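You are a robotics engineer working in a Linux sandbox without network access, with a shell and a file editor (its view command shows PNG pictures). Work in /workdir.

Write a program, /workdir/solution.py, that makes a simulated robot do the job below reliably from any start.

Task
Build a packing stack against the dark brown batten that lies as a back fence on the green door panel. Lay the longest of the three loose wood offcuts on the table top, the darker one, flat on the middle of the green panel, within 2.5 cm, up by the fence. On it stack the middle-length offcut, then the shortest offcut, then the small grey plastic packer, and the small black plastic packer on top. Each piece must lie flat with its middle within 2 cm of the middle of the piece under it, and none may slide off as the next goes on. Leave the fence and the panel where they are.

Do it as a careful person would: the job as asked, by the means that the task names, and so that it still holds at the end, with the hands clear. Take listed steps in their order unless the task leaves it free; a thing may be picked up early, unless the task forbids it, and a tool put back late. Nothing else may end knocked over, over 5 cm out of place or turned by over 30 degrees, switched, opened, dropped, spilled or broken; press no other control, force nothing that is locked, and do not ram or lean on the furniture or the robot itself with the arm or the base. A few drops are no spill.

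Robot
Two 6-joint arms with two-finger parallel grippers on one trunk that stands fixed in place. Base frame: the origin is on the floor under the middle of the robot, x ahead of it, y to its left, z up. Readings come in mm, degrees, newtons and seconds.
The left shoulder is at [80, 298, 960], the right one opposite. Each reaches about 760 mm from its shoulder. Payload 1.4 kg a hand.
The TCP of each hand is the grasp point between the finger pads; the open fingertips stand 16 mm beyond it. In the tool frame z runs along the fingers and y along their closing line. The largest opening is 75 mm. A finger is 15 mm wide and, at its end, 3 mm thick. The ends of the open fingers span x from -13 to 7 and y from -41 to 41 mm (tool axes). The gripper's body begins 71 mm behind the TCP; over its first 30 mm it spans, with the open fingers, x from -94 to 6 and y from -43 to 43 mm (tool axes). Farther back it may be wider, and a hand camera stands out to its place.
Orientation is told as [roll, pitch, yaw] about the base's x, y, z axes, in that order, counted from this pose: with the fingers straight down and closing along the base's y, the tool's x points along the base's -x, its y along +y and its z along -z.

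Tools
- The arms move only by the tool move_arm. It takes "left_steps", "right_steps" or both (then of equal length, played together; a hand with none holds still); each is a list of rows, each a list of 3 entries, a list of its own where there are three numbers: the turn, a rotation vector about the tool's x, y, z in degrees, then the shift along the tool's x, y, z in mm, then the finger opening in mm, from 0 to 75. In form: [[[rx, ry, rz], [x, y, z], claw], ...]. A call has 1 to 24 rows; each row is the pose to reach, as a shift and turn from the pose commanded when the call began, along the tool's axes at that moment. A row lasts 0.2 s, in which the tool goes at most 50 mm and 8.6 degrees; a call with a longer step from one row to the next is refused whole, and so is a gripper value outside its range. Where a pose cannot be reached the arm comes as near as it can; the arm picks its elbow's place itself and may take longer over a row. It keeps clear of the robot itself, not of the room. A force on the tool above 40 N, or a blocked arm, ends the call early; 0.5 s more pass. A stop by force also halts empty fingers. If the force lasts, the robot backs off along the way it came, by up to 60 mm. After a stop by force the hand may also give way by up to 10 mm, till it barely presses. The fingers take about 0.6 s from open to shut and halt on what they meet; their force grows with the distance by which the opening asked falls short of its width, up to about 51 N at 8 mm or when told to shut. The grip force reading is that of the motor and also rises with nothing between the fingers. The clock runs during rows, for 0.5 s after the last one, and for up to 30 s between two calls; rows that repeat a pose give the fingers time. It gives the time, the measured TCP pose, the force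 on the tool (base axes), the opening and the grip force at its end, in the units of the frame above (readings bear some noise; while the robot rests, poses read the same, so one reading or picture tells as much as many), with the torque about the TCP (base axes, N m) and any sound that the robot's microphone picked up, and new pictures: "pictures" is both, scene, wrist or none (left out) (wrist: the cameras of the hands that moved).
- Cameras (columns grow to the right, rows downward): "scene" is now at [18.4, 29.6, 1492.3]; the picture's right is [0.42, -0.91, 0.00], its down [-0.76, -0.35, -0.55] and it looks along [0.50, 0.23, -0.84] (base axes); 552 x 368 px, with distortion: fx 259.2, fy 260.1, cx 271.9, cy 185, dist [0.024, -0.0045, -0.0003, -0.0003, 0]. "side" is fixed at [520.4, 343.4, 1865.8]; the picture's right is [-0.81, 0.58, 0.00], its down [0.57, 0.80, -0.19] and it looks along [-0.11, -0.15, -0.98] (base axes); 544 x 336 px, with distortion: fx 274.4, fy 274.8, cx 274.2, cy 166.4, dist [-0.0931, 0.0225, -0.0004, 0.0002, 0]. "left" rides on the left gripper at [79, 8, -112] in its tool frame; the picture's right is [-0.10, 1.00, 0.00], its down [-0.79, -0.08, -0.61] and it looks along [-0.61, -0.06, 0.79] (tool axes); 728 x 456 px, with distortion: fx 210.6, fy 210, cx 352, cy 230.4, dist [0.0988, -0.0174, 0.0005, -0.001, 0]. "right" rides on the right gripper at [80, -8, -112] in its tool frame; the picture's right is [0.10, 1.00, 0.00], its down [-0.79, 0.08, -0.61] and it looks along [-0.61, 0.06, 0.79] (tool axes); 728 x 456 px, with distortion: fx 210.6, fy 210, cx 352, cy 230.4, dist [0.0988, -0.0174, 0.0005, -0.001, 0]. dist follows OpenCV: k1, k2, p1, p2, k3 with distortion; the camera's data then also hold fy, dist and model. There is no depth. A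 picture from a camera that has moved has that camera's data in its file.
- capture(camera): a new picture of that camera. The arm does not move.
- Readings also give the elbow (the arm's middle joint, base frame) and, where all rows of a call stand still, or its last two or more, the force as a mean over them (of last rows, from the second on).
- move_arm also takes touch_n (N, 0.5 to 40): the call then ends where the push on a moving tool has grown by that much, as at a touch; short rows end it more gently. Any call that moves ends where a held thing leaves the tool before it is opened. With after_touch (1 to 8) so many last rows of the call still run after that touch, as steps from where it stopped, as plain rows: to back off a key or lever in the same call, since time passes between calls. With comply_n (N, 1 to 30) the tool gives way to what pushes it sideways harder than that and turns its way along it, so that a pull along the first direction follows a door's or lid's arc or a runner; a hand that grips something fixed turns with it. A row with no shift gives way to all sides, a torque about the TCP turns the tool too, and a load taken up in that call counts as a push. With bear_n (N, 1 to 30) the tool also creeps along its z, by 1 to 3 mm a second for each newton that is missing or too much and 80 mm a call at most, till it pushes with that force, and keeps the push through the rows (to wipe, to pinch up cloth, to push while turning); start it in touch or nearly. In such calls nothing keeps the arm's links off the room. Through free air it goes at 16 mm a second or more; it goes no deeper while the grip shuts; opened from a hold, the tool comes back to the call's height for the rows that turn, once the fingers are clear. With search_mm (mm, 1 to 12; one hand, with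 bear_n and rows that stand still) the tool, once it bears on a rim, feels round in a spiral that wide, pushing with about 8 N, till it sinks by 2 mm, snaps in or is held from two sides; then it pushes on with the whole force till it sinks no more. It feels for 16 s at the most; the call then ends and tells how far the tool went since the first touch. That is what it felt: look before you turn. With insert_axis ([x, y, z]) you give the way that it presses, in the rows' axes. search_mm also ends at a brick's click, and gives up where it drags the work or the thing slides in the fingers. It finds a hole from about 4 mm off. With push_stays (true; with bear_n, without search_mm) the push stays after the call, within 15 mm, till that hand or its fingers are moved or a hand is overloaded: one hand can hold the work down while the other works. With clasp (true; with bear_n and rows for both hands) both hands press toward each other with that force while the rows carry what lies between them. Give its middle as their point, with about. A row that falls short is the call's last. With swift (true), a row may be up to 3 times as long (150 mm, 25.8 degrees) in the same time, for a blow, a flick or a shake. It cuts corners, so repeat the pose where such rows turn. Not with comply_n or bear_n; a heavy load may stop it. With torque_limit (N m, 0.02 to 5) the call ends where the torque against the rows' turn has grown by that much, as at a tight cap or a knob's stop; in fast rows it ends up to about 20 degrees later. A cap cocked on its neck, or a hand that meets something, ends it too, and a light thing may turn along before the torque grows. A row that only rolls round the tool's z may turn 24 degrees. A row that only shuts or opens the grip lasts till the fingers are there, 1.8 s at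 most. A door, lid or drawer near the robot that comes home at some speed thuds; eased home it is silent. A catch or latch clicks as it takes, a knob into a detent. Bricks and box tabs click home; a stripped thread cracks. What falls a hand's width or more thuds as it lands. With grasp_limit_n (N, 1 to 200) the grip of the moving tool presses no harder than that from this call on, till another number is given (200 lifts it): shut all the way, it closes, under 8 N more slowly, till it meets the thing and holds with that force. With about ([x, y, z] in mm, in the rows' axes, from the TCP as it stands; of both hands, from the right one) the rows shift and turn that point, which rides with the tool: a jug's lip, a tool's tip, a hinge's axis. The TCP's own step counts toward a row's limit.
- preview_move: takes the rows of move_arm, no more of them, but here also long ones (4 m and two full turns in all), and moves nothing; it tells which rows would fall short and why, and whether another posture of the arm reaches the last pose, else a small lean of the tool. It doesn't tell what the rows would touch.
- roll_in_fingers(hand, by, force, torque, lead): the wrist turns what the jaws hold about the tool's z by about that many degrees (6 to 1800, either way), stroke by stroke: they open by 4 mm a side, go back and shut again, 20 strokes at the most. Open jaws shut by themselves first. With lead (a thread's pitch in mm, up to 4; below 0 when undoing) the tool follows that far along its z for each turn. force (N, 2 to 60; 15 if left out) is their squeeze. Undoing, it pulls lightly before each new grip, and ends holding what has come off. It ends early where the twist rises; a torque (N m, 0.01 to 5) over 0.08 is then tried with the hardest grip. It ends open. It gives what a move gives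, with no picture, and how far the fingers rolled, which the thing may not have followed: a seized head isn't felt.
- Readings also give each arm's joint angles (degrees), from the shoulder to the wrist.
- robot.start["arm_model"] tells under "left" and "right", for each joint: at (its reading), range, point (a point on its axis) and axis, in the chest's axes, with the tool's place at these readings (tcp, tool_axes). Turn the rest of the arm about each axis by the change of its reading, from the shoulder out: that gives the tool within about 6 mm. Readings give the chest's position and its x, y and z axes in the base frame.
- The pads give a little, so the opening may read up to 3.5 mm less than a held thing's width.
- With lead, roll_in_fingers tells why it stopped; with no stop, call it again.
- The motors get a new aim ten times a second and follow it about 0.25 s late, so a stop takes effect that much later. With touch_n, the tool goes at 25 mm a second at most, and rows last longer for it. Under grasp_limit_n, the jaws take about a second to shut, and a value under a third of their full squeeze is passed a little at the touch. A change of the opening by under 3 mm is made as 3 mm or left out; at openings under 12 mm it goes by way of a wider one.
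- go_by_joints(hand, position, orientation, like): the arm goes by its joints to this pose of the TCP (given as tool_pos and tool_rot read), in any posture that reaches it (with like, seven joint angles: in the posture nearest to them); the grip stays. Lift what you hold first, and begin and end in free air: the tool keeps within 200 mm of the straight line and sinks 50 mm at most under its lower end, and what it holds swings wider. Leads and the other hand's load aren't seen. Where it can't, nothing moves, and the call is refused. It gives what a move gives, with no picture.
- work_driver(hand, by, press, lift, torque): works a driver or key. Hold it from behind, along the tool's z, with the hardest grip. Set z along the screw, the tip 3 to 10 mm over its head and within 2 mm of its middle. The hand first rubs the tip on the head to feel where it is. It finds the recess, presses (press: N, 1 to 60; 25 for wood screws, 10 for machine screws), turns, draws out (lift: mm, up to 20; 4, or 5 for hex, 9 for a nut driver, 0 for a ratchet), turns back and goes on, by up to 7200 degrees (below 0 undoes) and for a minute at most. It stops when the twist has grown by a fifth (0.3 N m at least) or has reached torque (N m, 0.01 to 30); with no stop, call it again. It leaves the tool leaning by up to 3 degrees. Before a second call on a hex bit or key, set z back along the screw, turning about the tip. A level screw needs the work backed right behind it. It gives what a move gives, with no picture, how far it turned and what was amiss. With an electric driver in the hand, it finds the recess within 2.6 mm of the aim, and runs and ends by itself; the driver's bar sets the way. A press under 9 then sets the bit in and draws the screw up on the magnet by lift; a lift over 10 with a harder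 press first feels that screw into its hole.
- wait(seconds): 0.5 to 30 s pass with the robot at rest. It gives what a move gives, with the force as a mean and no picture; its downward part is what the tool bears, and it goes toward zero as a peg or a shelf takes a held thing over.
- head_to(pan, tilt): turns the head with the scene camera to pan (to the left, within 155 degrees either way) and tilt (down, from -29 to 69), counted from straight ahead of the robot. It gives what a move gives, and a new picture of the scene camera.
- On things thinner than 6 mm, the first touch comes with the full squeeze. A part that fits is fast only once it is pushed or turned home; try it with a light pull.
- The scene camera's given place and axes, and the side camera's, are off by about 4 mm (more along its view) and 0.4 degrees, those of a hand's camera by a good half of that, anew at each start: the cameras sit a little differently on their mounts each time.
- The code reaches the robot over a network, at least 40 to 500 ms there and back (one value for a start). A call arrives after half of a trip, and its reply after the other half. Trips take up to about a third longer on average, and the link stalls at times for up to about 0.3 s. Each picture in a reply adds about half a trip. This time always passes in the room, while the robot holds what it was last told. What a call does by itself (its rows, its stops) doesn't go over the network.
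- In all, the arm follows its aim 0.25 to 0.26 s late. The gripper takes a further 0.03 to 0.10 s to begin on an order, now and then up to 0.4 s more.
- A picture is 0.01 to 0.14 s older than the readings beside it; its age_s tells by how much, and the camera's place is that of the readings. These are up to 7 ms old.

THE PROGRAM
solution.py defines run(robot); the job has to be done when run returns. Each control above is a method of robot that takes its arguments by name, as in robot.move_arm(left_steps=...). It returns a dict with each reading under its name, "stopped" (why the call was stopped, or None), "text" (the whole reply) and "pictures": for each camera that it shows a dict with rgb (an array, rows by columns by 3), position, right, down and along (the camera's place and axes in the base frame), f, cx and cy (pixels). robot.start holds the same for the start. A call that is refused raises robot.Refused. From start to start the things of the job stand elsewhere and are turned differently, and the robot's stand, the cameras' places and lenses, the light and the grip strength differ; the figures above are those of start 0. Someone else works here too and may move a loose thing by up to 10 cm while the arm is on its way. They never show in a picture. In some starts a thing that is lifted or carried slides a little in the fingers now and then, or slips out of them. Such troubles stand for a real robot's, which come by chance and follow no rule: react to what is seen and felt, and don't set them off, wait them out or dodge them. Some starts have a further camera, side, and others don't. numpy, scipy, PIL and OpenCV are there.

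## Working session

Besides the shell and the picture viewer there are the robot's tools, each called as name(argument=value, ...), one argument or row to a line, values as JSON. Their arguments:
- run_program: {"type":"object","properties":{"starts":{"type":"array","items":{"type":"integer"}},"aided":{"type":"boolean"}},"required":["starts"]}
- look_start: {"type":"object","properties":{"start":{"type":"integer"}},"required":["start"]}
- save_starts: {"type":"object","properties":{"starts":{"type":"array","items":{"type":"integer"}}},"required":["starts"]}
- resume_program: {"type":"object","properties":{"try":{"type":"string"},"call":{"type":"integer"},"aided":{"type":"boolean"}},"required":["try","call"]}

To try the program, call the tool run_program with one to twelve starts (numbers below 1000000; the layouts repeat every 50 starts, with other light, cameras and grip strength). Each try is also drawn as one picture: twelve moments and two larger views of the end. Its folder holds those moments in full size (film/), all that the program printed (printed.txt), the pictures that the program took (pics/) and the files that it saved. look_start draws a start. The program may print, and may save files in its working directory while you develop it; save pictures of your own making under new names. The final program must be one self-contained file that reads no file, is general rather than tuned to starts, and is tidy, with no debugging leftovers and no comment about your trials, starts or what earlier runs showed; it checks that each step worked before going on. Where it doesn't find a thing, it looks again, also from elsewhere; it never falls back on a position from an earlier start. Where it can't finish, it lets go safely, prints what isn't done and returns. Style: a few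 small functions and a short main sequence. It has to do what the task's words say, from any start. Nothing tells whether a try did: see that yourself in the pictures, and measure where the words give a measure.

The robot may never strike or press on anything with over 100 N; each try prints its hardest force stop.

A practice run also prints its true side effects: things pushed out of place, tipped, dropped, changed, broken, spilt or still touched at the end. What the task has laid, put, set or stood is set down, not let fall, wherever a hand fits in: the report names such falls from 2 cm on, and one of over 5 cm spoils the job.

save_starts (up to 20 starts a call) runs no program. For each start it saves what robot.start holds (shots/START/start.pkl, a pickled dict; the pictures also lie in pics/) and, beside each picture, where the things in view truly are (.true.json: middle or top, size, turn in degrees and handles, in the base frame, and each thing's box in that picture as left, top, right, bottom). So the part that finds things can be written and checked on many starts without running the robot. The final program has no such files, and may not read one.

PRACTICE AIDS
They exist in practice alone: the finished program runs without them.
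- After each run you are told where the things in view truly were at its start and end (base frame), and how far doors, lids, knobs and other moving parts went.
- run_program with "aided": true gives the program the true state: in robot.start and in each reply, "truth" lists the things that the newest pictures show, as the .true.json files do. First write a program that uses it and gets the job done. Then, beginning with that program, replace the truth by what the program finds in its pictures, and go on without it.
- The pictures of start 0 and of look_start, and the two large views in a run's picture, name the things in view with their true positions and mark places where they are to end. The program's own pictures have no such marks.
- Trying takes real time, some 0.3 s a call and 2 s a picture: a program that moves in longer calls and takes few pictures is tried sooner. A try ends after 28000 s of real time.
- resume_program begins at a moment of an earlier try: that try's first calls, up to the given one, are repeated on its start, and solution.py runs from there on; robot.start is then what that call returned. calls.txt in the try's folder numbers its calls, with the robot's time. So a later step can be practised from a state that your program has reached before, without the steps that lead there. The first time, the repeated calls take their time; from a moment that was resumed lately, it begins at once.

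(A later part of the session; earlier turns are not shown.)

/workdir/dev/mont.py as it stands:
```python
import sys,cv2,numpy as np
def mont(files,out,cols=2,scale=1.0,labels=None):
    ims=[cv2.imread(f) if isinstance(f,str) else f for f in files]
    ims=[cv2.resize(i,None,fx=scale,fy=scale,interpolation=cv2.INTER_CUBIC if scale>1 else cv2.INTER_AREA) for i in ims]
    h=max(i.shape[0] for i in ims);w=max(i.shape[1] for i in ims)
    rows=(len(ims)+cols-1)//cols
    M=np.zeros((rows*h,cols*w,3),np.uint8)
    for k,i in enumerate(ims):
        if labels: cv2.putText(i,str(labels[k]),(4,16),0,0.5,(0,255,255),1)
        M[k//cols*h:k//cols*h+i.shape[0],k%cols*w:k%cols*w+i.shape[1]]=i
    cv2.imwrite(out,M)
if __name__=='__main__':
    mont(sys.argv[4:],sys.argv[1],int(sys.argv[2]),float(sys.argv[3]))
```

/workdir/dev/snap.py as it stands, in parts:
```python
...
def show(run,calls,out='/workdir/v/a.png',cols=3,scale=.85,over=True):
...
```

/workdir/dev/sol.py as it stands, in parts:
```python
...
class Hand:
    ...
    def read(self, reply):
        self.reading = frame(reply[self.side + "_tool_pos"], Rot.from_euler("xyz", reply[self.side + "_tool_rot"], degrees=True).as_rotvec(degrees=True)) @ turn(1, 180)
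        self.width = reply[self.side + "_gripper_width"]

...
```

run_program(
  starts=[8,14,15,16,17,18,21,22,23,24,25,27],
  aided=true,
)

```text
start 8: the program ran to its end; ended at 365 s after 145 calls; force stops 0; side effects: none; picture: runs/015_start8/film.png
truly, at the start (base frame, mm): oak offcut middle [344.0, 304.0, 809.0], turned -90.0 degrees; small door middle [396.0, -55.0, 808.0], turned 80.0 degrees; plywood offcut middle [438.0, 211.0, 809.0], turned -90.0 degrees; pine offcut middle [296.0, -298.0, 809.0], turned -90.0 degrees; packer middle [511.0, -457.0, 805.0], turned -90.0 degrees; packer middle [719.0, -402.0, 805.0], turned -90.0 degrees; second old screw head middle [354.0, 54.0, 851.0], turned to -0.0 degrees (shut 0.0, open 360.0); first old screw head middle [318.0, -143.0, 851.0], turned to -0.0 degrees (shut 0.0, open 360.0); old batten middle [336.0, -44.0, 833.0], turned 80.0 degrees; sanding block middle [400.0, -553.0, 815.0], turned -160.0 degrees
truly, at the end (base frame, mm): oak offcut middle [391.0, -54.0, 825.0], turned 79.0 degrees; small door middle [396.0, -55.0, 808.0], turned 80.0 degrees; plywood offcut middle [505.0, 209.0, 809.0], turned -86.0 degrees; pine offcut middle [296.0, -298.0, 809.0], turned -90.0 degrees; packer middle [511.0, -457.0, 805.0], turned -90.0 degrees; packer middle [719.0, -402.0, 805.0], turned -90.0 degrees
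truly, parts that move: second old screw head turns from 0 (shut) to 360 (open) degrees: -0 at the start, -0 to -0 on the way, -0 at the end; first old screw head turns from 0 (shut) to 360 (open) degrees: -0 at the start, -0 to -0 on the way, -0 at the end
the middle offcut has moved
the fingers do not get down beside the middle offcut
the fingers do not get down beside the middle offcut
the fingers do not get down beside the middle offcut
the fingers do not get down beside the middle offcut
the fingers do not get down beside the middle offcut
the fingers do not get down beside the middle offcut
the middle offcut has moved
the fingers do not get down beside the middle offcut
Not done: the middle offcut and what goes on it.

start 14: the program ran to its end; ended at 523 s after 242 calls; force stops 0; side effects: none; picture: runs/015_start14/film.png
truly, at the start (base frame, mm): oak offcut middle [286.0, 215.0, 809.0], turned -90.0 degrees; small door middle [362.0, -105.0, 808.0], turned -17.0 degrees; plywood offcut middle [382.0, 284.0, 809.0], turned -90.0 degrees; pine offcut middle [324.0, -355.0, 809.0], turned -90.0 degrees; packer middle [444.0, -396.0, 805.0], turned -90.0 degrees; packer middle [605.0, -241.0, 805.0], turned -90.0 degrees; first old screw head middle [284.0, -18.0, 851.0], turned to -0.0 degrees (shut 0.0, open 360.0); old batten middle [380.0, -47.0, 833.0], turned -17.0 degrees; sanding block middle [307.0, -510.0, 815.0], turned -160.0 degrees; pot of worktop oil middle [650.0, -50.0, 833.0], turned -90.0 degrees
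truly, at the end (base frame, mm): oak offcut middle [363.0, -101.0, 825.0], turned -17.0 degrees; small door middle [362.0, -105.0, 808.0], turned -17.0 degrees; plywood offcut middle [367.0, -103.0, 844.0], turned 164.0 degrees; pine offcut middle [367.0, -104.0, 863.0], turned 164.0 degrees; packer middle [368.0, -104.0, 878.0], turned 164.0 degrees; packer middle [367.0, -105.0, 888.0], turned -16.0 degrees
truly, parts that move: first old screw head turns from 0 (shut) to 360 (open) degrees: -0 at the start, -0 to -0 on the way, -0 at the end; second old screw head turns from 0 (shut) to 360 (open) degrees: -0 at the start, -0 to -0 on the way, -0 at the end
the right arm stopped: stopped in row 18 (right hand): the held thing left the tool; the commanded pose is now the measured one
The stack is built.

start 15: the program ran to its end; ended at 413 s after 188 calls; force stops 0; side effects: none; picture: runs/015_start15/film.png
truly, at the start (base frame, mm): oak offcut middle [331.0, 421.0, 809.0], turned -90.0 degrees; small door middle [393.0, 19.0, 808.0], turned -174.0 degrees; plywood offcut middle [483.0, 418.0, 809.0], turned -90.0 degrees; pine offcut middle [275.0, -217.0, 809.0], turned -90.0 degrees; packer middle [475.0, -189.0, 805.0], turned -90.0 degrees; packer middle [545.0, -209.0, 805.0], turned -90.0 degrees; second old screw head middle [299.0, -52.0, 851.0], turned to -0.0 degrees (shut 0.0, open 360.0); old batten middle [399.0, -42.0, 833.0], turned -174.0 degrees; sanding block middle [350.0, -362.0, 815.0], turned -160.0 degrees; pot of worktop oil middle [650.0, 0.0, 833.0], turned -90.0 degrees; paint pot middle [680.0, 220.0, 833.0], turned -90.0 degrees
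truly, at the end (base frame, mm): oak offcut middle [392.0, 19.0, 825.0], turned -174.0 degrees; small door middle [393.0, 19.0, 808.0], turned -174.0 degrees; plywood offcut middle [391.0, 19.0, 844.0], turned -174.0 degrees; pine offcut middle [389.0, 19.0, 863.0], turned -175.0 degrees; packer middle [388.0, 17.0, 878.0], turned -175.0 degrees; packer middle [387.0, 19.0, 888.0], turned -175.0 degrees; sanding block middle [350.0, -362.0, 815.0], turned -160.0 degrees
truly, parts that move: second old screw head turns from 0 (shut) to 360 (open) degrees: -0 at the start, -0 to -0 on the way, 0 at the end; first old screw head turns from 0 (shut) to 360 (open) degrees: -0 at the start, -0 to -0 on the way, 0 at the end
The stack is built.

start 16: the program ran to its end; ended at 571 s after 262 calls; force stops 0; side effects: none; picture: runs/015_start16/film.png
truly, at the start (base frame, mm): oak offcut middle [408.0, 434.0, 809.0], turned -90.0 degrees; small door middle [489.0, 81.0, 808.0], turned -171.0 degrees; plywood offcut middle [626.0, 375.0, 809.0], turned -90.0 degrees; pine offcut middle [371.0, -210.0, 809.0], turned -90.0 degrees; packer middle [587.0, -304.0, 805.0], turned -90.0 degrees; packer middle [663.0, -287.0, 805.0], turned -90.0 degrees; second old screw head middle [400.0, 5.0, 851.0], turned to 0.0 degrees (shut 0.0, open 360.0); old batten middle [499.0, 21.0, 833.0], turned -171.0 degrees; sanding block middle [450.0, -401.0, 815.0], turned -160.0 degrees
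truly, at the end (base frame, mm): oak offcut middle [490.0, 78.0, 825.0], turned -171.0 degrees; small door middle [489.0, 81.0, 808.0], turned -171.0 degrees; plywood offcut middle [491.0, 79.0, 844.0], turned -171.0 degrees; pine offcut middle [491.0, 79.0, 863.0], turned 9.0 degrees; packer middle [489.0, 78.0, 878.0], turned -172.0 degrees; packer middle [488.0, 78.0, 888.0], turned 8.0 degrees
truly, parts that move: second old screw head turns from 0 (shut) to 360 (open) degrees: 0 at the start, 0 to 0 on the way, 0 at the end; first old screw head turns from 0 (shut) to 360 (open) degrees: 0 at the start, 0 to 0 on the way, 0 at the end
the black packer has moved
The stack is built.

start 17: the program ran to its end; ended at 434 s after 211 calls; force stops 0; side effects: none; picture: runs/015_start17/film.png
truly, at the start (base frame, mm): oak offcut middle [443.0, 328.0, 809.0], turned -90.0 degrees; small door middle [429.0, 38.0, 808.0], turned -155.0 degrees; plywood offcut middle [503.0, 335.0, 809.0], turned -90.0 degrees; pine offcut middle [418.0, -235.0, 809.0], turned -90.0 degrees; packer middle [564.0, -208.0, 805.0], turned -90.0 degrees; packer middle [614.0, -196.0, 805.0], turned -90.0 degrees; second old screw head middle [363.0, -59.0, 851.0], turned to 0.0 degrees (shut 0.0, open 360.0); old batten middle [454.0, -18.0, 833.0], turned -155.0 degrees; sanding block middle [400.0, -450.0, 815.0], turned -160.0 degrees
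truly, at the end (base frame, mm): oak offcut middle [430.0, 34.0, 825.0], turned 23.0 degrees; small door middle [429.0, 38.0, 808.0], turned -155.0 degrees; plywood offcut middle [430.0, 33.0, 844.0], turned -156.0 degrees; pine offcut middle [430.0, 34.0, 863.0], turned -157.0 degrees; packer middle [429.0, 33.0, 878.0], turned -157.0 degrees; packer middle [428.0, 32.0, 888.0], turned -156.0 degrees; sanding block middle [400.0, -450.0, 815.0], turned -160.0 degrees
truly, parts that move: second old screw head turns from 0 (shut) to 360 (open) degrees: 0 at the start, 0 to 0 on the way, -0 at the end; first old screw head turns from 0 (shut) to 360 (open) degrees: 0 at the start, 0 to 0 on the way, -0 at the end
the long offcut has moved
The stack is built.

start 18: the program ran to its end; ended at 430 s after 209 calls; force stops 0; side effects: none; picture: runs/015_start18/film.png
truly, at the start (base frame, mm): oak offcut middle [446.0, 276.0, 809.0], turned -90.0 degrees; small door middle [425.0, -89.0, 808.0], turned 88.0 degrees; plywood offcut middle [552.0, 237.0, 809.0], turned -90.0 degrees; pine offcut middle [407.0, -343.0, 809.0], turned -90.0 degrees; packer middle [518.0, -374.0, 805.0], turned -90.0 degrees; packer middle [726.0, -326.0, 805.0], turned -90.0 degrees; first old screw head middle [360.0, -187.0, 851.0], turned to 0.0 degrees (shut 0.0, open 360.0); old batten middle [364.0, -87.0, 833.0], turned 88.0 degrees; second old screw head middle [368.0, 13.0, 851.0], turned to 0.0 degrees (shut 0.0, open 360.0); sanding block middle [400.0, -540.0, 815.0], turned -160.0 degrees; pot of worktop oil middle [700.0, -50.0, 833.0], turned -90.0 degrees
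truly, at the end (base frame, mm): oak offcut middle [422.0, -96.0, 825.0], turned 88.0 degrees; small door middle [425.0, -89.0, 808.0], turned 88.0 degrees; plywood offcut middle [422.0, -102.0, 844.0], turned -92.0 degrees; pine offcut middle [421.0, -101.0, 863.0], turned -92.0 degrees; packer middle [419.0, -101.0, 878.0], turned -93.0 degrees; packer middle [417.0, -101.0, 888.0], turned -93.0 degrees
truly, parts that move: first old screw head turns from 0 (shut) to 360 (open) degrees: 0 at the start, 0 to 0 on the way, -0 at the end; second old screw head turns from 0 (shut) to 360 (open) degrees: 0 at the start, 0 to 0 on the way, -0 at the end
the long offcut has moved
The stack is built.

start 21: the program ran to its end; ended at 558 s after 244 calls; force stops 0; side effects: none; picture: runs/015_start21/film.png
truly, at the start (base frame, mm): oak offcut middle [413.0, 475.0, 809.0], turned -90.0 degrees; small door middle [438.0, 137.0, 808.0], turned -139.0 degrees; plywood offcut middle [516.0, 511.0, 809.0], turned -90.0 degrees; pine offcut middle [410.0, -147.0, 809.0], turned -90.0 degrees; packer middle [525.0, -180.0, 805.0], turned -90.0 degrees; packer middle [622.0, -225.0, 805.0], turned -90.0 degrees; old batten middle [478.0, 91.0, 833.0], turned -139.0 degrees; sanding block middle [400.0, -324.0, 815.0], turned -160.0 degrees
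truly, at the end (base frame, mm): oak offcut middle [440.0, 134.0, 825.0], turned -140.0 degrees; small door middle [438.0, 137.0, 808.0], turned -139.0 degrees; plywood offcut middle [441.0, 130.0, 844.0], turned -142.0 degrees; pine offcut middle [439.0, 129.0, 863.0], turned -142.0 degrees; packer middle [438.0, 127.0, 878.0], turned -143.0 degrees; packer middle [437.0, 126.0, 888.0], turned -142.0 degrees; sanding block middle [400.0, -324.0, 815.0], turned -160.0 degrees
truly, parts that move: second old screw head turns from 0 (shut) to 360 (open) degrees: 0 at the start, 0 to 0 on the way, -0 at the end; first old screw head turns from 0 (shut) to 360 (open) degrees: 0 at the start, 0 to 0 on the way, -0 at the end
the short offcut is not where it was
the short offcut has moved
the short offcut has moved
The stack is built.

start 22: the program ran to its end; ended at 609 s after 279 calls; force stops 0; side effects: none; picture: runs/015_start22/film.png
truly, at the start (base frame, mm): oak offcut middle [417.0, 283.0, 809.0], turned -90.0 degrees; small door middle [516.0, -54.0, 808.0], turned 9.0 degrees; plywood offcut middle [626.0, 184.0, 809.0], turned -90.0 degrees; pine offcut middle [413.0, -333.0, 809.0], turned -90.0 degrees; packer middle [487.0, -317.0, 805.0], turned -90.0 degrees; packer middle [764.0, -301.0, 805.0], turned -90.0 degrees; first old screw head middle [408.0, -9.0, 851.0], turned to -0.0 degrees (shut 0.0, open 360.0); old batten middle [507.0, 6.0, 833.0], turned 9.0 degrees; sanding block middle [450.0, -531.0, 815.0], turned -160.0 degrees
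truly, at the end (base frame, mm): oak offcut middle [517.0, -50.0, 825.0], turned 9.0 degrees; small door middle [516.0, -54.0, 808.0], turned 9.0 degrees; plywood offcut middle [515.0, -49.0, 844.0], turned 9.0 degrees; pine offcut middle [510.0, -51.0, 863.0], turned -171.0 degrees; packer middle [512.0, -54.0, 878.0], turned -171.0 degrees; packer middle [513.0, -52.0, 888.0], turned -171.0 degrees
truly, parts that move: first old screw head turns from 0 (shut) to 360 (open) degrees: -0 at the start, -0 to -0 on the way, -0 at the end; second old screw head turns from 0 (shut) to 360 (open) degrees: -0 at the start, -0 to -0 on the way, -0 at the end
the left arm stopped: stopped in row 12 (left hand): the held thing left the tool; the commanded pose is now the measured one
The stack is built.

start 23: the program ran to its end; ended at 385 s after 194 calls; force stops 0; side effects: none; picture: runs/015_start23/film.png
truly, at the start (base frame, mm): oak offcut middle [345.0, 168.0, 809.0], turned -90.0 degrees; small door middle [441.0, -127.0, 808.0], turned -40.0 degrees; plywood offcut middle [560.0, 172.0, 809.0], turned -90.0 degrees; pine offcut middle [298.0, -374.0, 809.0], turned -90.0 degrees; packer middle [548.0, -359.0, 805.0], turned -90.0 degrees; packer middle [506.0, -476.0, 805.0], turned -90.0 degrees; first old screw head middle [404.0, -16.0, 851.0], turned to -0.0 degrees (shut 0.0, open 360.0); old batten middle [480.0, -80.0, 833.0], turned -40.0 degrees; sanding block middle [400.0, -574.0, 815.0], turned -160.0 degrees
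truly, at the end (base frame, mm): oak offcut middle [441.0, -123.0, 825.0], turned -39.0 degrees; small door middle [441.0, -127.0, 808.0], turned -40.0 degrees; plywood offcut middle [436.0, -120.0, 844.0], turned -39.0 degrees; pine offcut middle [436.0, -123.0, 863.0], turned 141.0 degrees; packer middle [437.0, -125.0, 878.0], turned 141.0 degrees; packer middle [434.0, -123.0, 888.0], turned -39.0 degrees
truly, parts that move: first old screw head turns from 0 (shut) to 360 (open) degrees: -0 at the start, -0 to -0 on the way, -0 at the end; second old screw head turns from 0 (shut) to 360 (open) degrees: -0 at the start, -0 to -0 on the way, -0 at the end
The stack is built.

start 24: the program ran to its end; ended at 453 s after 211 calls; force stops 0; side effects: none; picture: runs/015_start24/film.png
truly, at the start (base frame, mm): oak offcut middle [295.0, 301.0, 809.0], turned -90.0 degrees; small door middle [396.0, 61.0, 808.0], turned 178.0 degrees; plywood offcut middle [486.0, 320.0, 809.0], turned -90.0 degrees; pine offcut middle [256.0, -118.0, 809.0], turned -90.0 degrees; packer middle [483.0, -184.0, 805.0], turned -90.0 degrees; packer middle [642.0, -171.0, 805.0], turned -90.0 degrees; second old screw head middle [294.0, 3.0, 851.0], turned to -0.0 degrees (shut 0.0, open 360.0); old batten middle [394.0, 0.0, 833.0], turned 178.0 degrees; first old screw head middle [494.0, -3.0, 851.0], turned to -0.0 degrees (shut 0.0, open 360.0); sanding block middle [350.0, -411.0, 815.0], turned -160.0 degrees; pot of worktop oil middle [650.0, 0.0, 833.0], turned -90.0 degrees; paint pot middle [680.0, 220.0, 833.0], turned -90.0 degrees
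truly, at the end (base frame, mm): oak offcut middle [395.0, 59.0, 825.0], turned 178.0 degrees; small door middle [396.0, 61.0, 808.0], turned 178.0 degrees; plywood offcut middle [394.0, 58.0, 844.0], turned 178.0 degrees; pine offcut middle [392.0, 58.0, 863.0], turned 178.0 degrees; packer middle [391.0, 57.0, 878.0], turned 177.0 degrees; packer middle [390.0, 55.0, 888.0], turned 177.0 degrees; sanding block middle [350.0, -411.0, 815.0], turned -160.0 degrees
truly, parts that move: second old screw head turns from 0 (shut) to 360 (open) degrees: -0 at the start, -0 to -0 on the way, 0 at the end; first old screw head turns from 0 (shut) to 360 (open) degrees: -0 at the start, -0 to -0 on the way, 0 at the end
the short offcut has moved
The stack is built.

start 25: the program ran to its end; ended at 410 s after 198 calls; force stops 0; side effects: none; picture: runs/015_start25/film.png
truly, at the start (base frame, mm): oak offcut middle [405.0, 493.0, 809.0], turned -90.0 degrees; small door middle [490.0, 145.0, 808.0], turned -90.0 degrees; plywood offcut middle [586.0, 458.0, 809.0], turned -90.0 degrees; pine offcut middle [363.0, -3.0, 809.0], turned -90.0 degrees; packer middle [431.0, -91.0, 805.0], turned -90.0 degrees; packer middle [575.0, -212.0, 805.0], turned -90.0 degrees; old batten middle [551.0, 145.0, 833.0], turned -90.0 degrees; sanding block middle [400.0, -315.0, 815.0], turned -160.0 degrees; paint pot middle [730.0, 170.0, 833.0], turned -90.0 degrees
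truly, at the end (base frame, mm): oak offcut middle [492.0, 143.0, 825.0], turned 90.0 degrees; small door middle [490.0, 145.0, 808.0], turned -90.0 degrees; plywood offcut middle [489.0, 143.0, 844.0], turned 89.0 degrees; pine offcut middle [488.0, 144.0, 863.0], turned 89.0 degrees; packer middle [489.0, 144.0, 878.0], turned -91.0 degrees; packer middle [485.0, 145.0, 888.0], turned -91.0 degrees; sanding block middle [400.0, -315.0, 815.0], turned -160.0 degrees
truly, parts that move: first old screw head turns from 0 (shut) to 360 (open) degrees: -0 at the start, -0 to -0 on the way, 0 at the end; second old screw head turns from 0 (shut) to 360 (open) degrees: -0 at the start, -0 to -0 on the way, 0 at the end
The stack is built.

start 27: the program ran to its end; ended at 423 s after 184 calls; force stops 0; side effects: none; picture: runs/015_start27/film.png
truly, at the start (base frame, mm): oak offcut middle [365.0, 317.0, 809.0], turned -90.0 degrees; small door middle [364.0, -17.0, 808.0], turned 24.0 degrees; plywood offcut middle [499.0, 259.0, 809.0], turned -90.0 degrees; pine offcut middle [273.0, -256.0, 809.0], turned -90.0 degrees; packer middle [476.0, -304.0, 805.0], turned -90.0 degrees; packer middle [594.0, -298.0, 805.0], turned -90.0 degrees; first old screw head middle [248.0, -2.0, 851.0], turned to 0.0 degrees (shut 0.0, open 360.0); old batten middle [339.0, 39.0, 833.0], turned 24.0 degrees; sanding block middle [313.0, -510.0, 815.0], turned -160.0 degrees; pot of worktop oil middle [650.0, -50.0, 833.0], turned -90.0 degrees
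truly, at the end (base frame, mm): oak offcut middle [361.0, -13.0, 825.0], turned -156.0 degrees; small door middle [364.0, -17.0, 808.0], turned 24.0 degrees; plywood offcut middle [362.0, -10.0, 844.0], turned -155.0 degrees; pine offcut middle [361.0, -11.0, 863.0], turned -155.0 degrees; packer middle [360.0, -11.0, 878.0], turned -155.0 degrees; packer middle [360.0, -9.0, 888.0], turned -154.0 degrees
truly, parts that move: first old screw head turns from 0 (shut) to 360 (open) degrees: 0 at the start, 0 to 0 on the way, 0 at the end; second old screw head turns from 0 (shut) to 360 (open) degrees: 0 at the start, 0 to 0 on the way, 0 at the end
The stack is built.
```

```bash
cd /workdir/dev; export OMP_NUM_THREADS=1 OPENBLAS_NUM_THREADS=1; python3 margins.py 015; python3 snap.py 015_start8 | tail -8; awk -F'[][ ]' '$2>=44 && $2<=90' /workdir/runs/015_start8/notes.txt | grep -v settle | cut -c1-130; python3 - <<'E'
import re
from snap import *
N=open('/workdir/runs/015_start8/notes.txt').read()
c=[int(m) for m in re.findall(r'\[(\d+) \d+\] spot middle',N)][:6]
show('015_start8',c,cols=3,scale=.7)
E
```

```text
  8 blk 1.18/9.00 pcs 1.19 chk 9.00 spot 0.52 laid 1.52 look 0.55 shade [-1.6] gz -0.5..15.7 rz 0.4..0.4 T9 937s
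 14 blk 1.04/0.99 pcs 1.09 chk 1.52 spot 0.49 laid 1.03 look 0.63 shade [-1.0, 1.6] gz -0.6..1.1 rz -0.5..5.2 T1 1259s
 15 blk 1.00/1.01 pcs 1.22 chk 1.69 spot 1.17 laid 1.50 look 0.61 shade [-1.5] gz -1.2..-0.0 rz -0.6..2.9 T0 1071s
 16 blk 1.10/1.06 pcs 1.17 chk 1.55 spot 0.67 laid 1.44 look 0.55 shade [-1.5] gz -1.1..0.3 rz -1.0..0.6 T1 1280s
 17 blk 1.08/1.01 pcs 1.31 chk 1.51 spot 0.86 laid 1.34 look 0.55 shade [-2.2] gz -1.1..7.1 rz -0.5..0.8 T1 1110s
 18 blk 1.14/1.03 pcs 1.10 chk 1.89 spot 0.62 laid 1.14 look 0.53 shade [-2.9] gz -0.8..0.5 rz -0.4..1.7 T1 1104s
 21 blk 1.30/1.06 pcs 1.21 chk 1.38 spot 0.37 laid 1.34 look 0.52 shade [-1.7, 2.1] gz -0.8..0.5 rz -1.3..8.7 T3 1272s
 22 blk 1.75/1.75 pcs 1.27 chk 1.40 spot 0.70 laid 1.35 look 0.39 shade [-2.1, 1.0] gz -1.2..0.8 rz -0.7..0.1 T1 1399s
 23 blk 1.63/1.60 pcs 1.20 chk 1.66 spot 0.48 laid 0.90 look 0.59 shade [-1.2] gz -1.1..0.2 rz -0.6..0.2 T0 1000s
 24 blk 1.07/1.18 pcs 1.11 chk 1.60 spot 0.95 laid 1.14 look 0.58 shade [-2.3] gz -1.1..0.6 rz -0.6..1.0 T1 1123s
 25 blk 1.23/1.05 pcs 1.18 chk 1.41 spot 0.79 laid 1.45 look 0.52 shade [-1.2] gz -1.0..0.9 rz -0.6..1.5 T0 1066s
 27 blk 1.09/1.01 pcs 1.22 chk 1.58 spot 1.10 laid 1.38 look 0.63 shade [-1.9] gz -0.5..2.8 rz -1.1..0.5 T0 1064s
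9  oak[344,304,809,-90,0] sma[396,-55,808,80,0] ply[438,211,809,-90,0] pin[296,-298,809,-90,0] pac[511,-457,805,-90,0] pac[719,-402,805,-90,0] old[336,-44,833,80,0]
15  san[400,-553,815,-160,0]
31  oak[342,304,840,-90,0]
34  oak[396,-49,888,80,1]
37  oak[392,-53,842,80,1]
45  oak[391,-54,825,79,0]
50  ply[505,209,809,-86,0]
[45 139] look left 0.87 [396.5 -51.7 894.4] [-0.4 -1.   0. ] [ 5.  -2.5 -1.4] 1.54
[45 139] spot long offcut [ 0.4 -0.3  0. ] -100.27 [1.52]
[45 139] LAID long offcut [397.7 -57.8 825.5] True
[45 139] moves middle offcut [(0.3, 'left', False), (4.6, 'right', False)]
[45 139] aim 0.00 [442.4 202.9 820.5] 70.00
[48 151] look left 0.73 [442.5 200.9 887.1] [-1.5 -1.2  1.9] [ 5.7 -4.1  0.5] 1.45
[48 151] spot middle offcut [ 0.4 -0.   0. ] 90.45 [1.34, 0.05, 0.16]
[48 151] aim 0.00 [442.8 202.9 820.5] 70.00
[50 155] look left 0.66 [442.7 202.7 860.2] [ 0.  -0.2  0.4] [ 5.8 -4.3  0.8] 1.52
[50 155] spot middle offcut [ 20.1 -15.3   0. ] 88.70 [0.5, 0.57, 0.07, 0.2]
[50 155] TROUBLE the middle offcut has moved
[53 162] look left 0.74 [441.8 202.9 918.9] [ 0.  -0.1 -0.2] [ 5.8 -4.4  0.6] 1.50
[53 162] moves middle offcut [(0.8, 'left', False), (5.0, 'right', False)]
[53 162] aim 0.00 [462.8 187.6 820.5] 70.00
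[55 165] look left 0.71 [460.1 189.7 890.6] [0.2 1.7 0.2] [ 6.  -2.7  0.8] 1.76
[55 165] spot middle offcut [-0.1 -9.5  0. ] 88.28 [0.96, 0.93, 0.32]
[55 165] aim 0.00 [462.7 178.1 820.5] 70.00
[59 172] look left 0.75 [463.5 177.3 859.8] [ 0.2  0.2 -0.3] [ 6.2 -2.6  0.5] 1.68
[59 172] spot middle offcut [ 0.6 -3.8  0. ] 88.71 [0.62, 0.21, 0.1]
[59 172] aim 0.00 [463.3 174.3 820.5] 70.00
[64 180] look left 0.78 [463.7 174.  834. ] [-0.3 -1.8  0.9] [ 5.9 -4.4  1.3] 1.47
[64 180] spot middle offcut [ 0.1 -1.1  0. ] 88.54 [0.63, 0.27, 0.03, 0.03]
[64 180] grasp at [ 0.1 -2.1 14.4] 0.89
[64 180] TROUBLE the fingers do not get down beside the middle offcut
[67 186] look left 0.76 [462.3 172.6 919.1] [ 0.2 -0.2 -0.8] [ 6.1 -4.6  0.5] 1.50
[67 186] moves middle offcut [(0.5, 'left', False), (4.5, 'right', False)]
[67 186] aim 0.00 [463.5 180.3 820.5] 70.00
[70 200] look left 0.55 [464.1 182.7 892.9] [-0.1  2.1  0.2] [ 3.8 -2.4  0.5] 1.78
[70 200] spot middle offcut [-0.2 -9.3  0. ] 88.49 [0.8, 0.61, 0.04, 0.12]
[70 200] aim 0.00 [463.3 171.  820.5] 70.00
[72 204] look left 0.70 [461.9 172.1 861.3] [0.7 0.1 0.2] [ 4.4 -2.3  0.7] 1.74
[72 204] spot middle offcut [0.4 1.2 0. ] 89.05 [0.72, 0.1, 0.4, 0.07]
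[72 204] aim 0.00 [463.8 172.2 820.5] 70.00
[75 209] look left 0.76 [462.9 171.9 835.1] [-0.7 -0.9  0.4] [ 3.8 -3.3  1.1] 1.65
[75 209] spot middle offcut [ 0.6 -2.4  0. ] 88.76 [0.69, 0.09, 0.06, 0.06]
[75 209] grasp at [-1.5 -1.2 15. ] 0.32
[75 209] TROUBLE the fingers do not get down beside the middle offcut
[78 215] look left 0.67 [461.9 171.8 918. ] [-0.2 -0.5 -1.1] [ 3.5 -3.8 -0.1] 1.55
[78 215] moves middle offcut [(1.5, 'left', False), (4.5, 'right', False)]
[78 215] aim 0.00 [464.3 168.3 820. ] 70.00
[80 219] look left 0.66 [461.6 171.3 892.2] [0.6 0.7 0.4] [ 4.  -3.   0.2] 1.78
[80 219] spot middle offcut [0.2 1.1 0. ] 88.61 [0.89, 0.14, 0.06, 0.34]
[80 219] aim 0.00 [464.5 169.3 820. ] 70.00
[84 226] look left 0.72 [465.5 169.1 861.8] [-0.2 -1.6 -0.5] [ 3.8 -4.6 -0.3] 1.53
[84 226] spot middle offcut [0.7 1.  0. ] 88.03 [0.82, 0.2, 0.03, 0.05]
[84 226] aim 0.00 [465.3 170.4 820. ] 70.00
[87 232] look left 0.79 [464.1 171.2 834.1] [-0.5 -0.7  0.7] [ 3.3 -5.3  0.4] 1.54
[87 232] spot middle offcut [0.8 0.9 0. ] 88.28 [0.63, 0.02, 0.08, 0.05]
[87 232] grasp at [-1.6  0.1 14.8] 0.18
[87 232] TROUBLE the fingers do not get down beside the middle offcut
[90 238] look left 0.71 [462.  171.3 917.7] [ 0.8  0.7 -0.6] [ 4.1 -4.6 -0.3] 1.60
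[90 238] moves middle offcut [(1.8, 'left', False), (5.4, 'right', False)]
[90 238] aim 0.00 [467.1 208.7 820. ] 70.00
```

View /workdir/v/a.png

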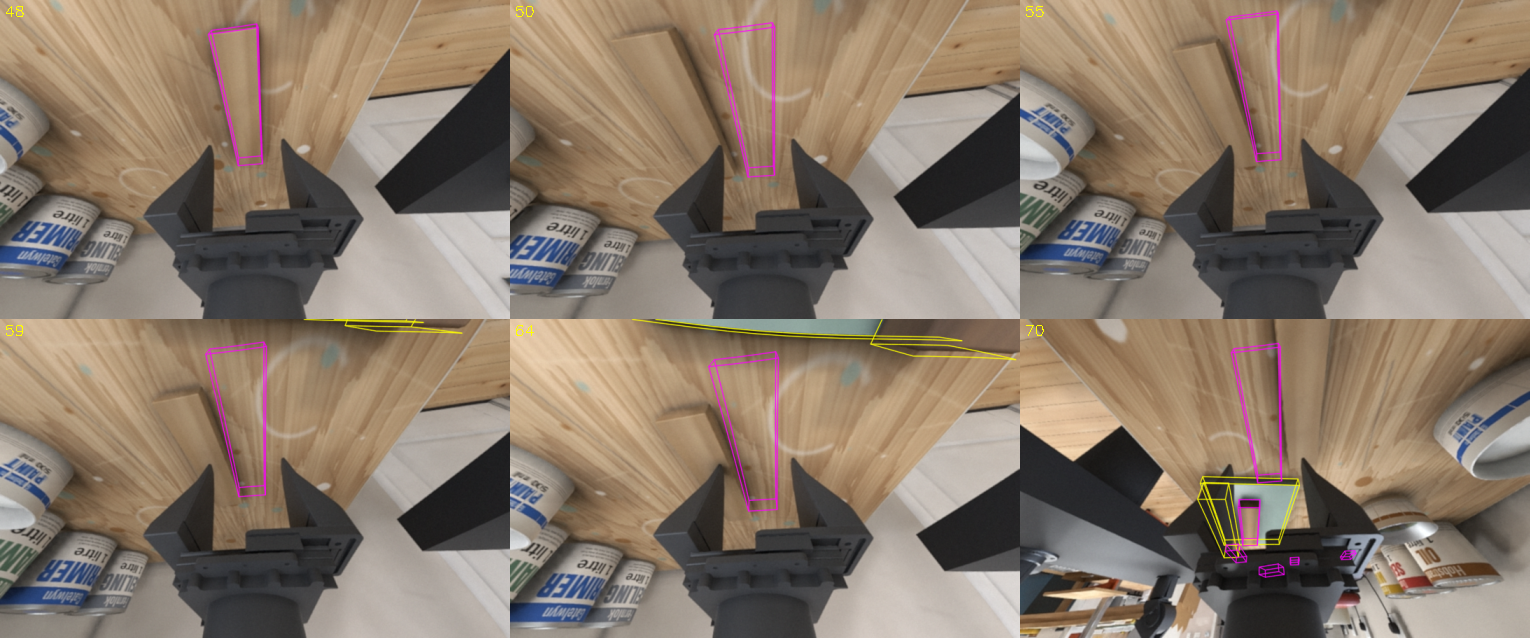

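```bash
cd /workdir/dev; export OMP_NUM_THREADS=1 OPENBLAS_NUM_THREADS=1; grep -E "spot short|TROUBLE|find_all short|release|LAID" /workdir/runs/015_start21/notes.txt | cut -c1-130;  python3 snap.py 015_start21 | grep pin; grep -B12 -A8 -E "grasp at \[.* 7.1\]" /workdir/runs/015_start17/notes.txt | cut -c1-120; python3 snap.py 015_start17 | head -9; grep -B12 -A3 -E "release at \[.* 8.7\]" /workdir/runs/015_start21/notes.txt | cut -c1-120
```

```text
[17 50] find_all short offcut [ 418.3 -143.   809.5] 89.99 0.00 1.71
[43 124] release at [-1.3 -0.3 -0.4] 0.32 False
[47 128] LAID long offcut [447.7 139.5 825.5] True
[71 173] release at [-0.5 -1.4  8.7] 0.36 True
[75 177] LAID middle offcut [448.8 135.3 844.5] True
[79 191] spot short offcut [ 0.1 -0.2  0. ] 90.00 [1.37, 0.08, 0.94]
[81 195] spot short offcut [ 0.1 -0.   0. ] 90.01 [0.37, 0.23, 0.07, 0.07]
[81 195] TROUBLE the short offcut is not where it was
[99 248] find_all short offcut [ 327.7 -132.1  809.5] 91.28 0.00 1.45
[102 285] spot short offcut [0.1 0.6 0. ] 91.24 [1.48, 0.91, 0.35]
[105 290] spot short offcut [-0.   0.2  0. ] 91.16 [1.15, 0.61, 0.24]
[109 296] spot short offcut [-99.3  33.9   0. ] 82.41 [0.85, 0.06, 0.87, 0.22]
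[109 296] TROUBLE the short offcut has moved
[114 308] spot short offcut [ 98.9 -32.8   0. ] 91.63 [0.35, 0.89, 0.43, 0.6]
[114 308] TROUBLE the short offcut has moved
[121 326] spot short offcut [ 0.1 -0.1  0. ] 91.63 [0.96, 0.08, 0.04, 0.03]
[123 329] spot short offcut [ 0.1 -0.1  0. ] 91.56 [0.81, 0.02, 0.02, 0.01]
[127 335] spot short offcut [ 0.  -0.1  0. ] 91.61 [0.44, 0.02, 0.02, 0.04]
[144 361] release at [ 0.5  0.1 -1.3] 0.07 False
[148 366] spot short offcut [-2.3 -1.5  0. ] 37.32 [1.39]
[148 366] LAID short offcut [447.2 133.8 863.5] True
[175 413] release at [ 0.1 -0.2  0.9] 0.40 False
[179 418] LAID grey packer [446.8 131.3 878. ] True
[224 504] release at [-0.6 -0.8  1. ] 0.17 False
[228 509] LAID black packer [445.  130.4 888. ] True
9  oak[413,475,809,-90,0] sma[438,137,808,-139,0] ply[516,511,809,-90,0] pin[410,-147,809,-90,0] pac[525,-180,805,-90,0] pac[622,-225,805,-90,0] old[478,91,833,-139,0] san[400,-324,815,-160,0]
81  pin[321,-135,809,-88,0]
133  pin[318,-136,838,-89,0]
136  pin[430,131,903,-140,0]
142  pin[436,129,879,-142,0]
148  pin[439,129,863,-142,0]
[27 104] settle [ 1.2  1.9 32.1] 1.32 lead [-0.3 -0.5 -3.4]
[28 107] settle [ 0.6  0.6 -1.6] 0.12 lead [-2.4 -1.  -4. ]
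[29 107] look left 0.81 [448.6 428.  862.1] [-0.1  0.3  0.3] [ 0.7  0.2 -5.1] 6.11
[29 107] spot long offcut [0. 0. 0.] 89.27 [1.35, 0.02, 0.01]
[29 107] aim 0.33 [447.9 427.3 822.9] 70.00
[29 107] settle [ 0.7  1.1 13.5] 0.20 lead [-2.5 -1.2 -3.8]
[30 110] settle [-1.1 -0.7 -2.1] 0.45 lead [-2.6 -0.6 -4.7]
[30 110] settle [-1.1 -0.7 20.9] 0.45 lead [-2.6 -0.6 -4.7]
[31 112] settle [1.8 0.8 4. ] 0.73 lead [ -5.4  -1.1 -10.3]
[33 113] look left 0.80 [449.5 428.3 829.3] [ 0.5 -0.5  0.6] [ 1.2 -0.2 -4.6] 6.05
[33 113] spot long offcut [-0.  0.  0.] 89.31 [0.93, 0.04, 0.02, 0.01]
[33 113] settle [2.1 0.5 7.1] 1.10 lead [ -8.1  -2.9 -14.3]
[33 113] grasp at [2.1 0.5 7.1] 1.10
[35 117] width 41.20
[37 119] look left 0.84 [447.8 428.5 858.7] [-0.3 -0.5 -1.7] [ 0.8 -0.7 -6.2] 6.24
[37 119] load 4.29 -5.83 0.49 0.54
[37 119] destination [427.8  34.6 825.5] -155.37
[37 119] aim 0.39 [387.3  17.3 848.6] 51.00
[40 129] look left 0.71 [390.2  22.  915.8] [ 5.5  2.3 -2.4] [ 1.2 11.8 -2. ] 4.14
[40 129] load 8.53 5.80 0.94 1.02
[40 129] aim 0.39 [387.3  17.3 848.6] 51.00
9  oak[443,328,809,-90,0] sma[429,38,808,-155,0] ply[503,335,809,-90,0] pin[418,-235,809,-90,0] pac[564,-208,805,-90,0] pac[614,-196,805,-90,0] old[454,-18,833,-155,0]
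15  san[400,-450,815,-160,0]
21  oak[450,383,809,-91,0]
37  oak[449,383,836,-92,1] ply[499,336,809,-88,0]
40  oak[439,41,894,26,9]
45  oak[430,32,844,23,7]
55  oak[430,34,825,23,0]
69  ply[496,336,835,-88,1]
72  ply[434,40,890,-156,1]
[65 166] settle [-0.7  0.2 -1.2] 0.49 lead [-2.6 -2.  -4.9]
[65 166] settle [-0.7  0.2 14.8] 0.49 lead [-2.6 -2.  -4.9]
[66 167] settle [-2.3  0.4 -2.7] 0.43 lead [-0.6 -1.4 -3.1]
[67 168] settle [-2.4  0.8 -2.2] 0.56 lead [ 2.4 -2.4  0.5]
[68 169] settle [ 0.4 -0.4 -1.4] 0.38 lead [ 2.5 -2.2  3.7]
[69 169] look left 0.76 [446.2 137.3 868.9] [-0.3 -0.8  0.7] [ 5.2  9.5 -1.5] 4.21
[69 169] load 1.64 0.29 1.32 1.34
[69 169] aim 0.39 [446.1 138.6 852.3] 51.00
[69 169] settle [-0.2 -2.1 11.4] 0.43 lead [ 2.9 -1.3  3.7]
[70 172] settle [-0.3 -0.8  6.8] 0.30 lead [ -1.7   2.7 -13.2]
[71 173] settle [-0.5 -1.4  2.7] 0.36 lead [ -1.4   4.1 -16. ]
[71 173] settle [-0.5 -1.4  8.7] 0.36 lead [ -1.4   4.1 -16. ]
[71 173] release at [-0.5 -1.4  8.7] 0.36 True
[75 177] look left 0.79 [444.5 137.2 925.6] [-0.5 -0.7  0.1] [ 4.6  8.8 -1.5] 4.26
[75 177] spot middle offcut [ 1.6 -2.8  0. ] 37.92 [2.43]
[75 177] LAID middle offcut [448.8 135.3 844.5] True
```

```bash
cd /workdir/dev; python3 - <<'E'
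import glob,re,collections
D=collections.defaultdict(list)
for d in glob.glob('/workdir/runs/01[345]_*'):
    if d.endswith('015_start8'): continue
    N=open(d+'/notes.txt').read().split('\n'); k=0
    for i,l in enumerate(N):
        if '] moves' in l: k=0
        if 'pulled' in l: k=10
        if 'release at' in l: k=20
        if '] spot' in l:
            k+=1; sc=eval(l[l.rindex('['):]); bad='TROUBLE' in N[i+1]
            D[k,bad].append((round(sc[0]-.1,2),max(sc[1:]+[0])))
for key in sorted(D):
    v=sorted(D[key]); print(key,len(v),v[:14] if not key[1] else v)
    if not key[1]: print('    closest rivals',sorted(v,key=lambda a:a[0]-a[1])[:6])
E
```

```text
(1, False) 197 [(0.48, 0.8), (0.59, 0.07), (0.66, 0.42), (0.72, 0.1), (0.75, 0.03), (0.75, 0.04), (0.76, 0), (0.76, 0.22), (0.81, 0.09), (0.85, 0.08), (0.85, 0.21), (0.86, 0.08), (0.87, 0.1), (0.92, 0.06)]
    closest rivals [(0.48, 0.8), (1.4, 1.25), (0.66, 0.42), (1.46, 1.15), (1.27, 0.94), (1.08, 0.66)]
(1, True) 3 [(0.25, 0.89), (0.36, 1.95), (0.43, 1.7)]
(2, False) 189 [(0.54, 0.03), (0.65, 0.03), (0.66, 0.01), (0.69, 0.05), (0.69, 0.12), (0.7, 0.08), (0.7, 0.13), (0.71, 0.02), (0.71, 0.09), (0.76, 0.01), (0.77, 0.04), (0.82, 0.06), (0.83, 0.02), (0.85, 0.03)]
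    closest rivals [(0.88, 0.75), (1.05, 0.61), (0.88, 0.38), (0.54, 0.03), (0.69, 0.12), (0.7, 0.13)]
(2, True) 8 [(0.07, 0.91), (0.16, 0.62), (0.24, 1.31), (0.26, 1.01), (0.27, 0.23), (0.27, 0.92), (0.43, 0.06), (0.62, 0.95)]
(3, False) 155 [(0.34, 0.04), (0.35, 0.1), (0.38, 0.03), (0.39, 0.05), (0.43, 0.11), (0.45, 0.05), (0.47, 0.05), (0.49, 0.1), (0.57, 0.09), (0.59, 0.37), (0.6, 0.04), (0.65, 0.02), (0.69, 0.03), (0.7, 0.09)]
    closest rivals [(0.59, 0.37), (0.35, 0.1), (0.34, 0.04), (0.43, 0.11), (0.39, 0.05), (0.38, 0.03)]
(3, True) 1 [(0.75, 0.87)]
(11, False) 29 [(0.08, 0.87), (0.23, 1.31), (1.15, 0.28), (1.21, 0.44), (1.26, 0.37), (1.3, 0), (1.32, 0.38), (1.33, 0), (1.36, 0), (1.36, 0.62), (1.37, 0.35), (1.4, 0.42), (1.41, 0.76), (1.42, 0.36)]
    closest rivals [(0.23, 1.31), (0.08, 0.87), (1.41, 0.76), (1.36, 0.62), (1.21, 0.44), (1.46, 0.68)]
(11, True) 3 [(0.08, 0.23), (0.1, 0.02), (0.1, 0.02)]
(21, False) 143 [(0.8, 0), (0.8, 0.21), (0.86, 0), (0.91, 0.1), (0.93, 0), (0.98, 0), (1.01, 0), (1.02, 0), (1.04, 0), (1.04, 0), (1.09, 0), (1.11, 0), (1.12, 0), (1.13, 0)]
    closest rivals [(1.23, 1.22), (0.8, 0.21), (0.8, 0), (0.91, 0.1), (0.86, 0), (0.93, 0)]
```

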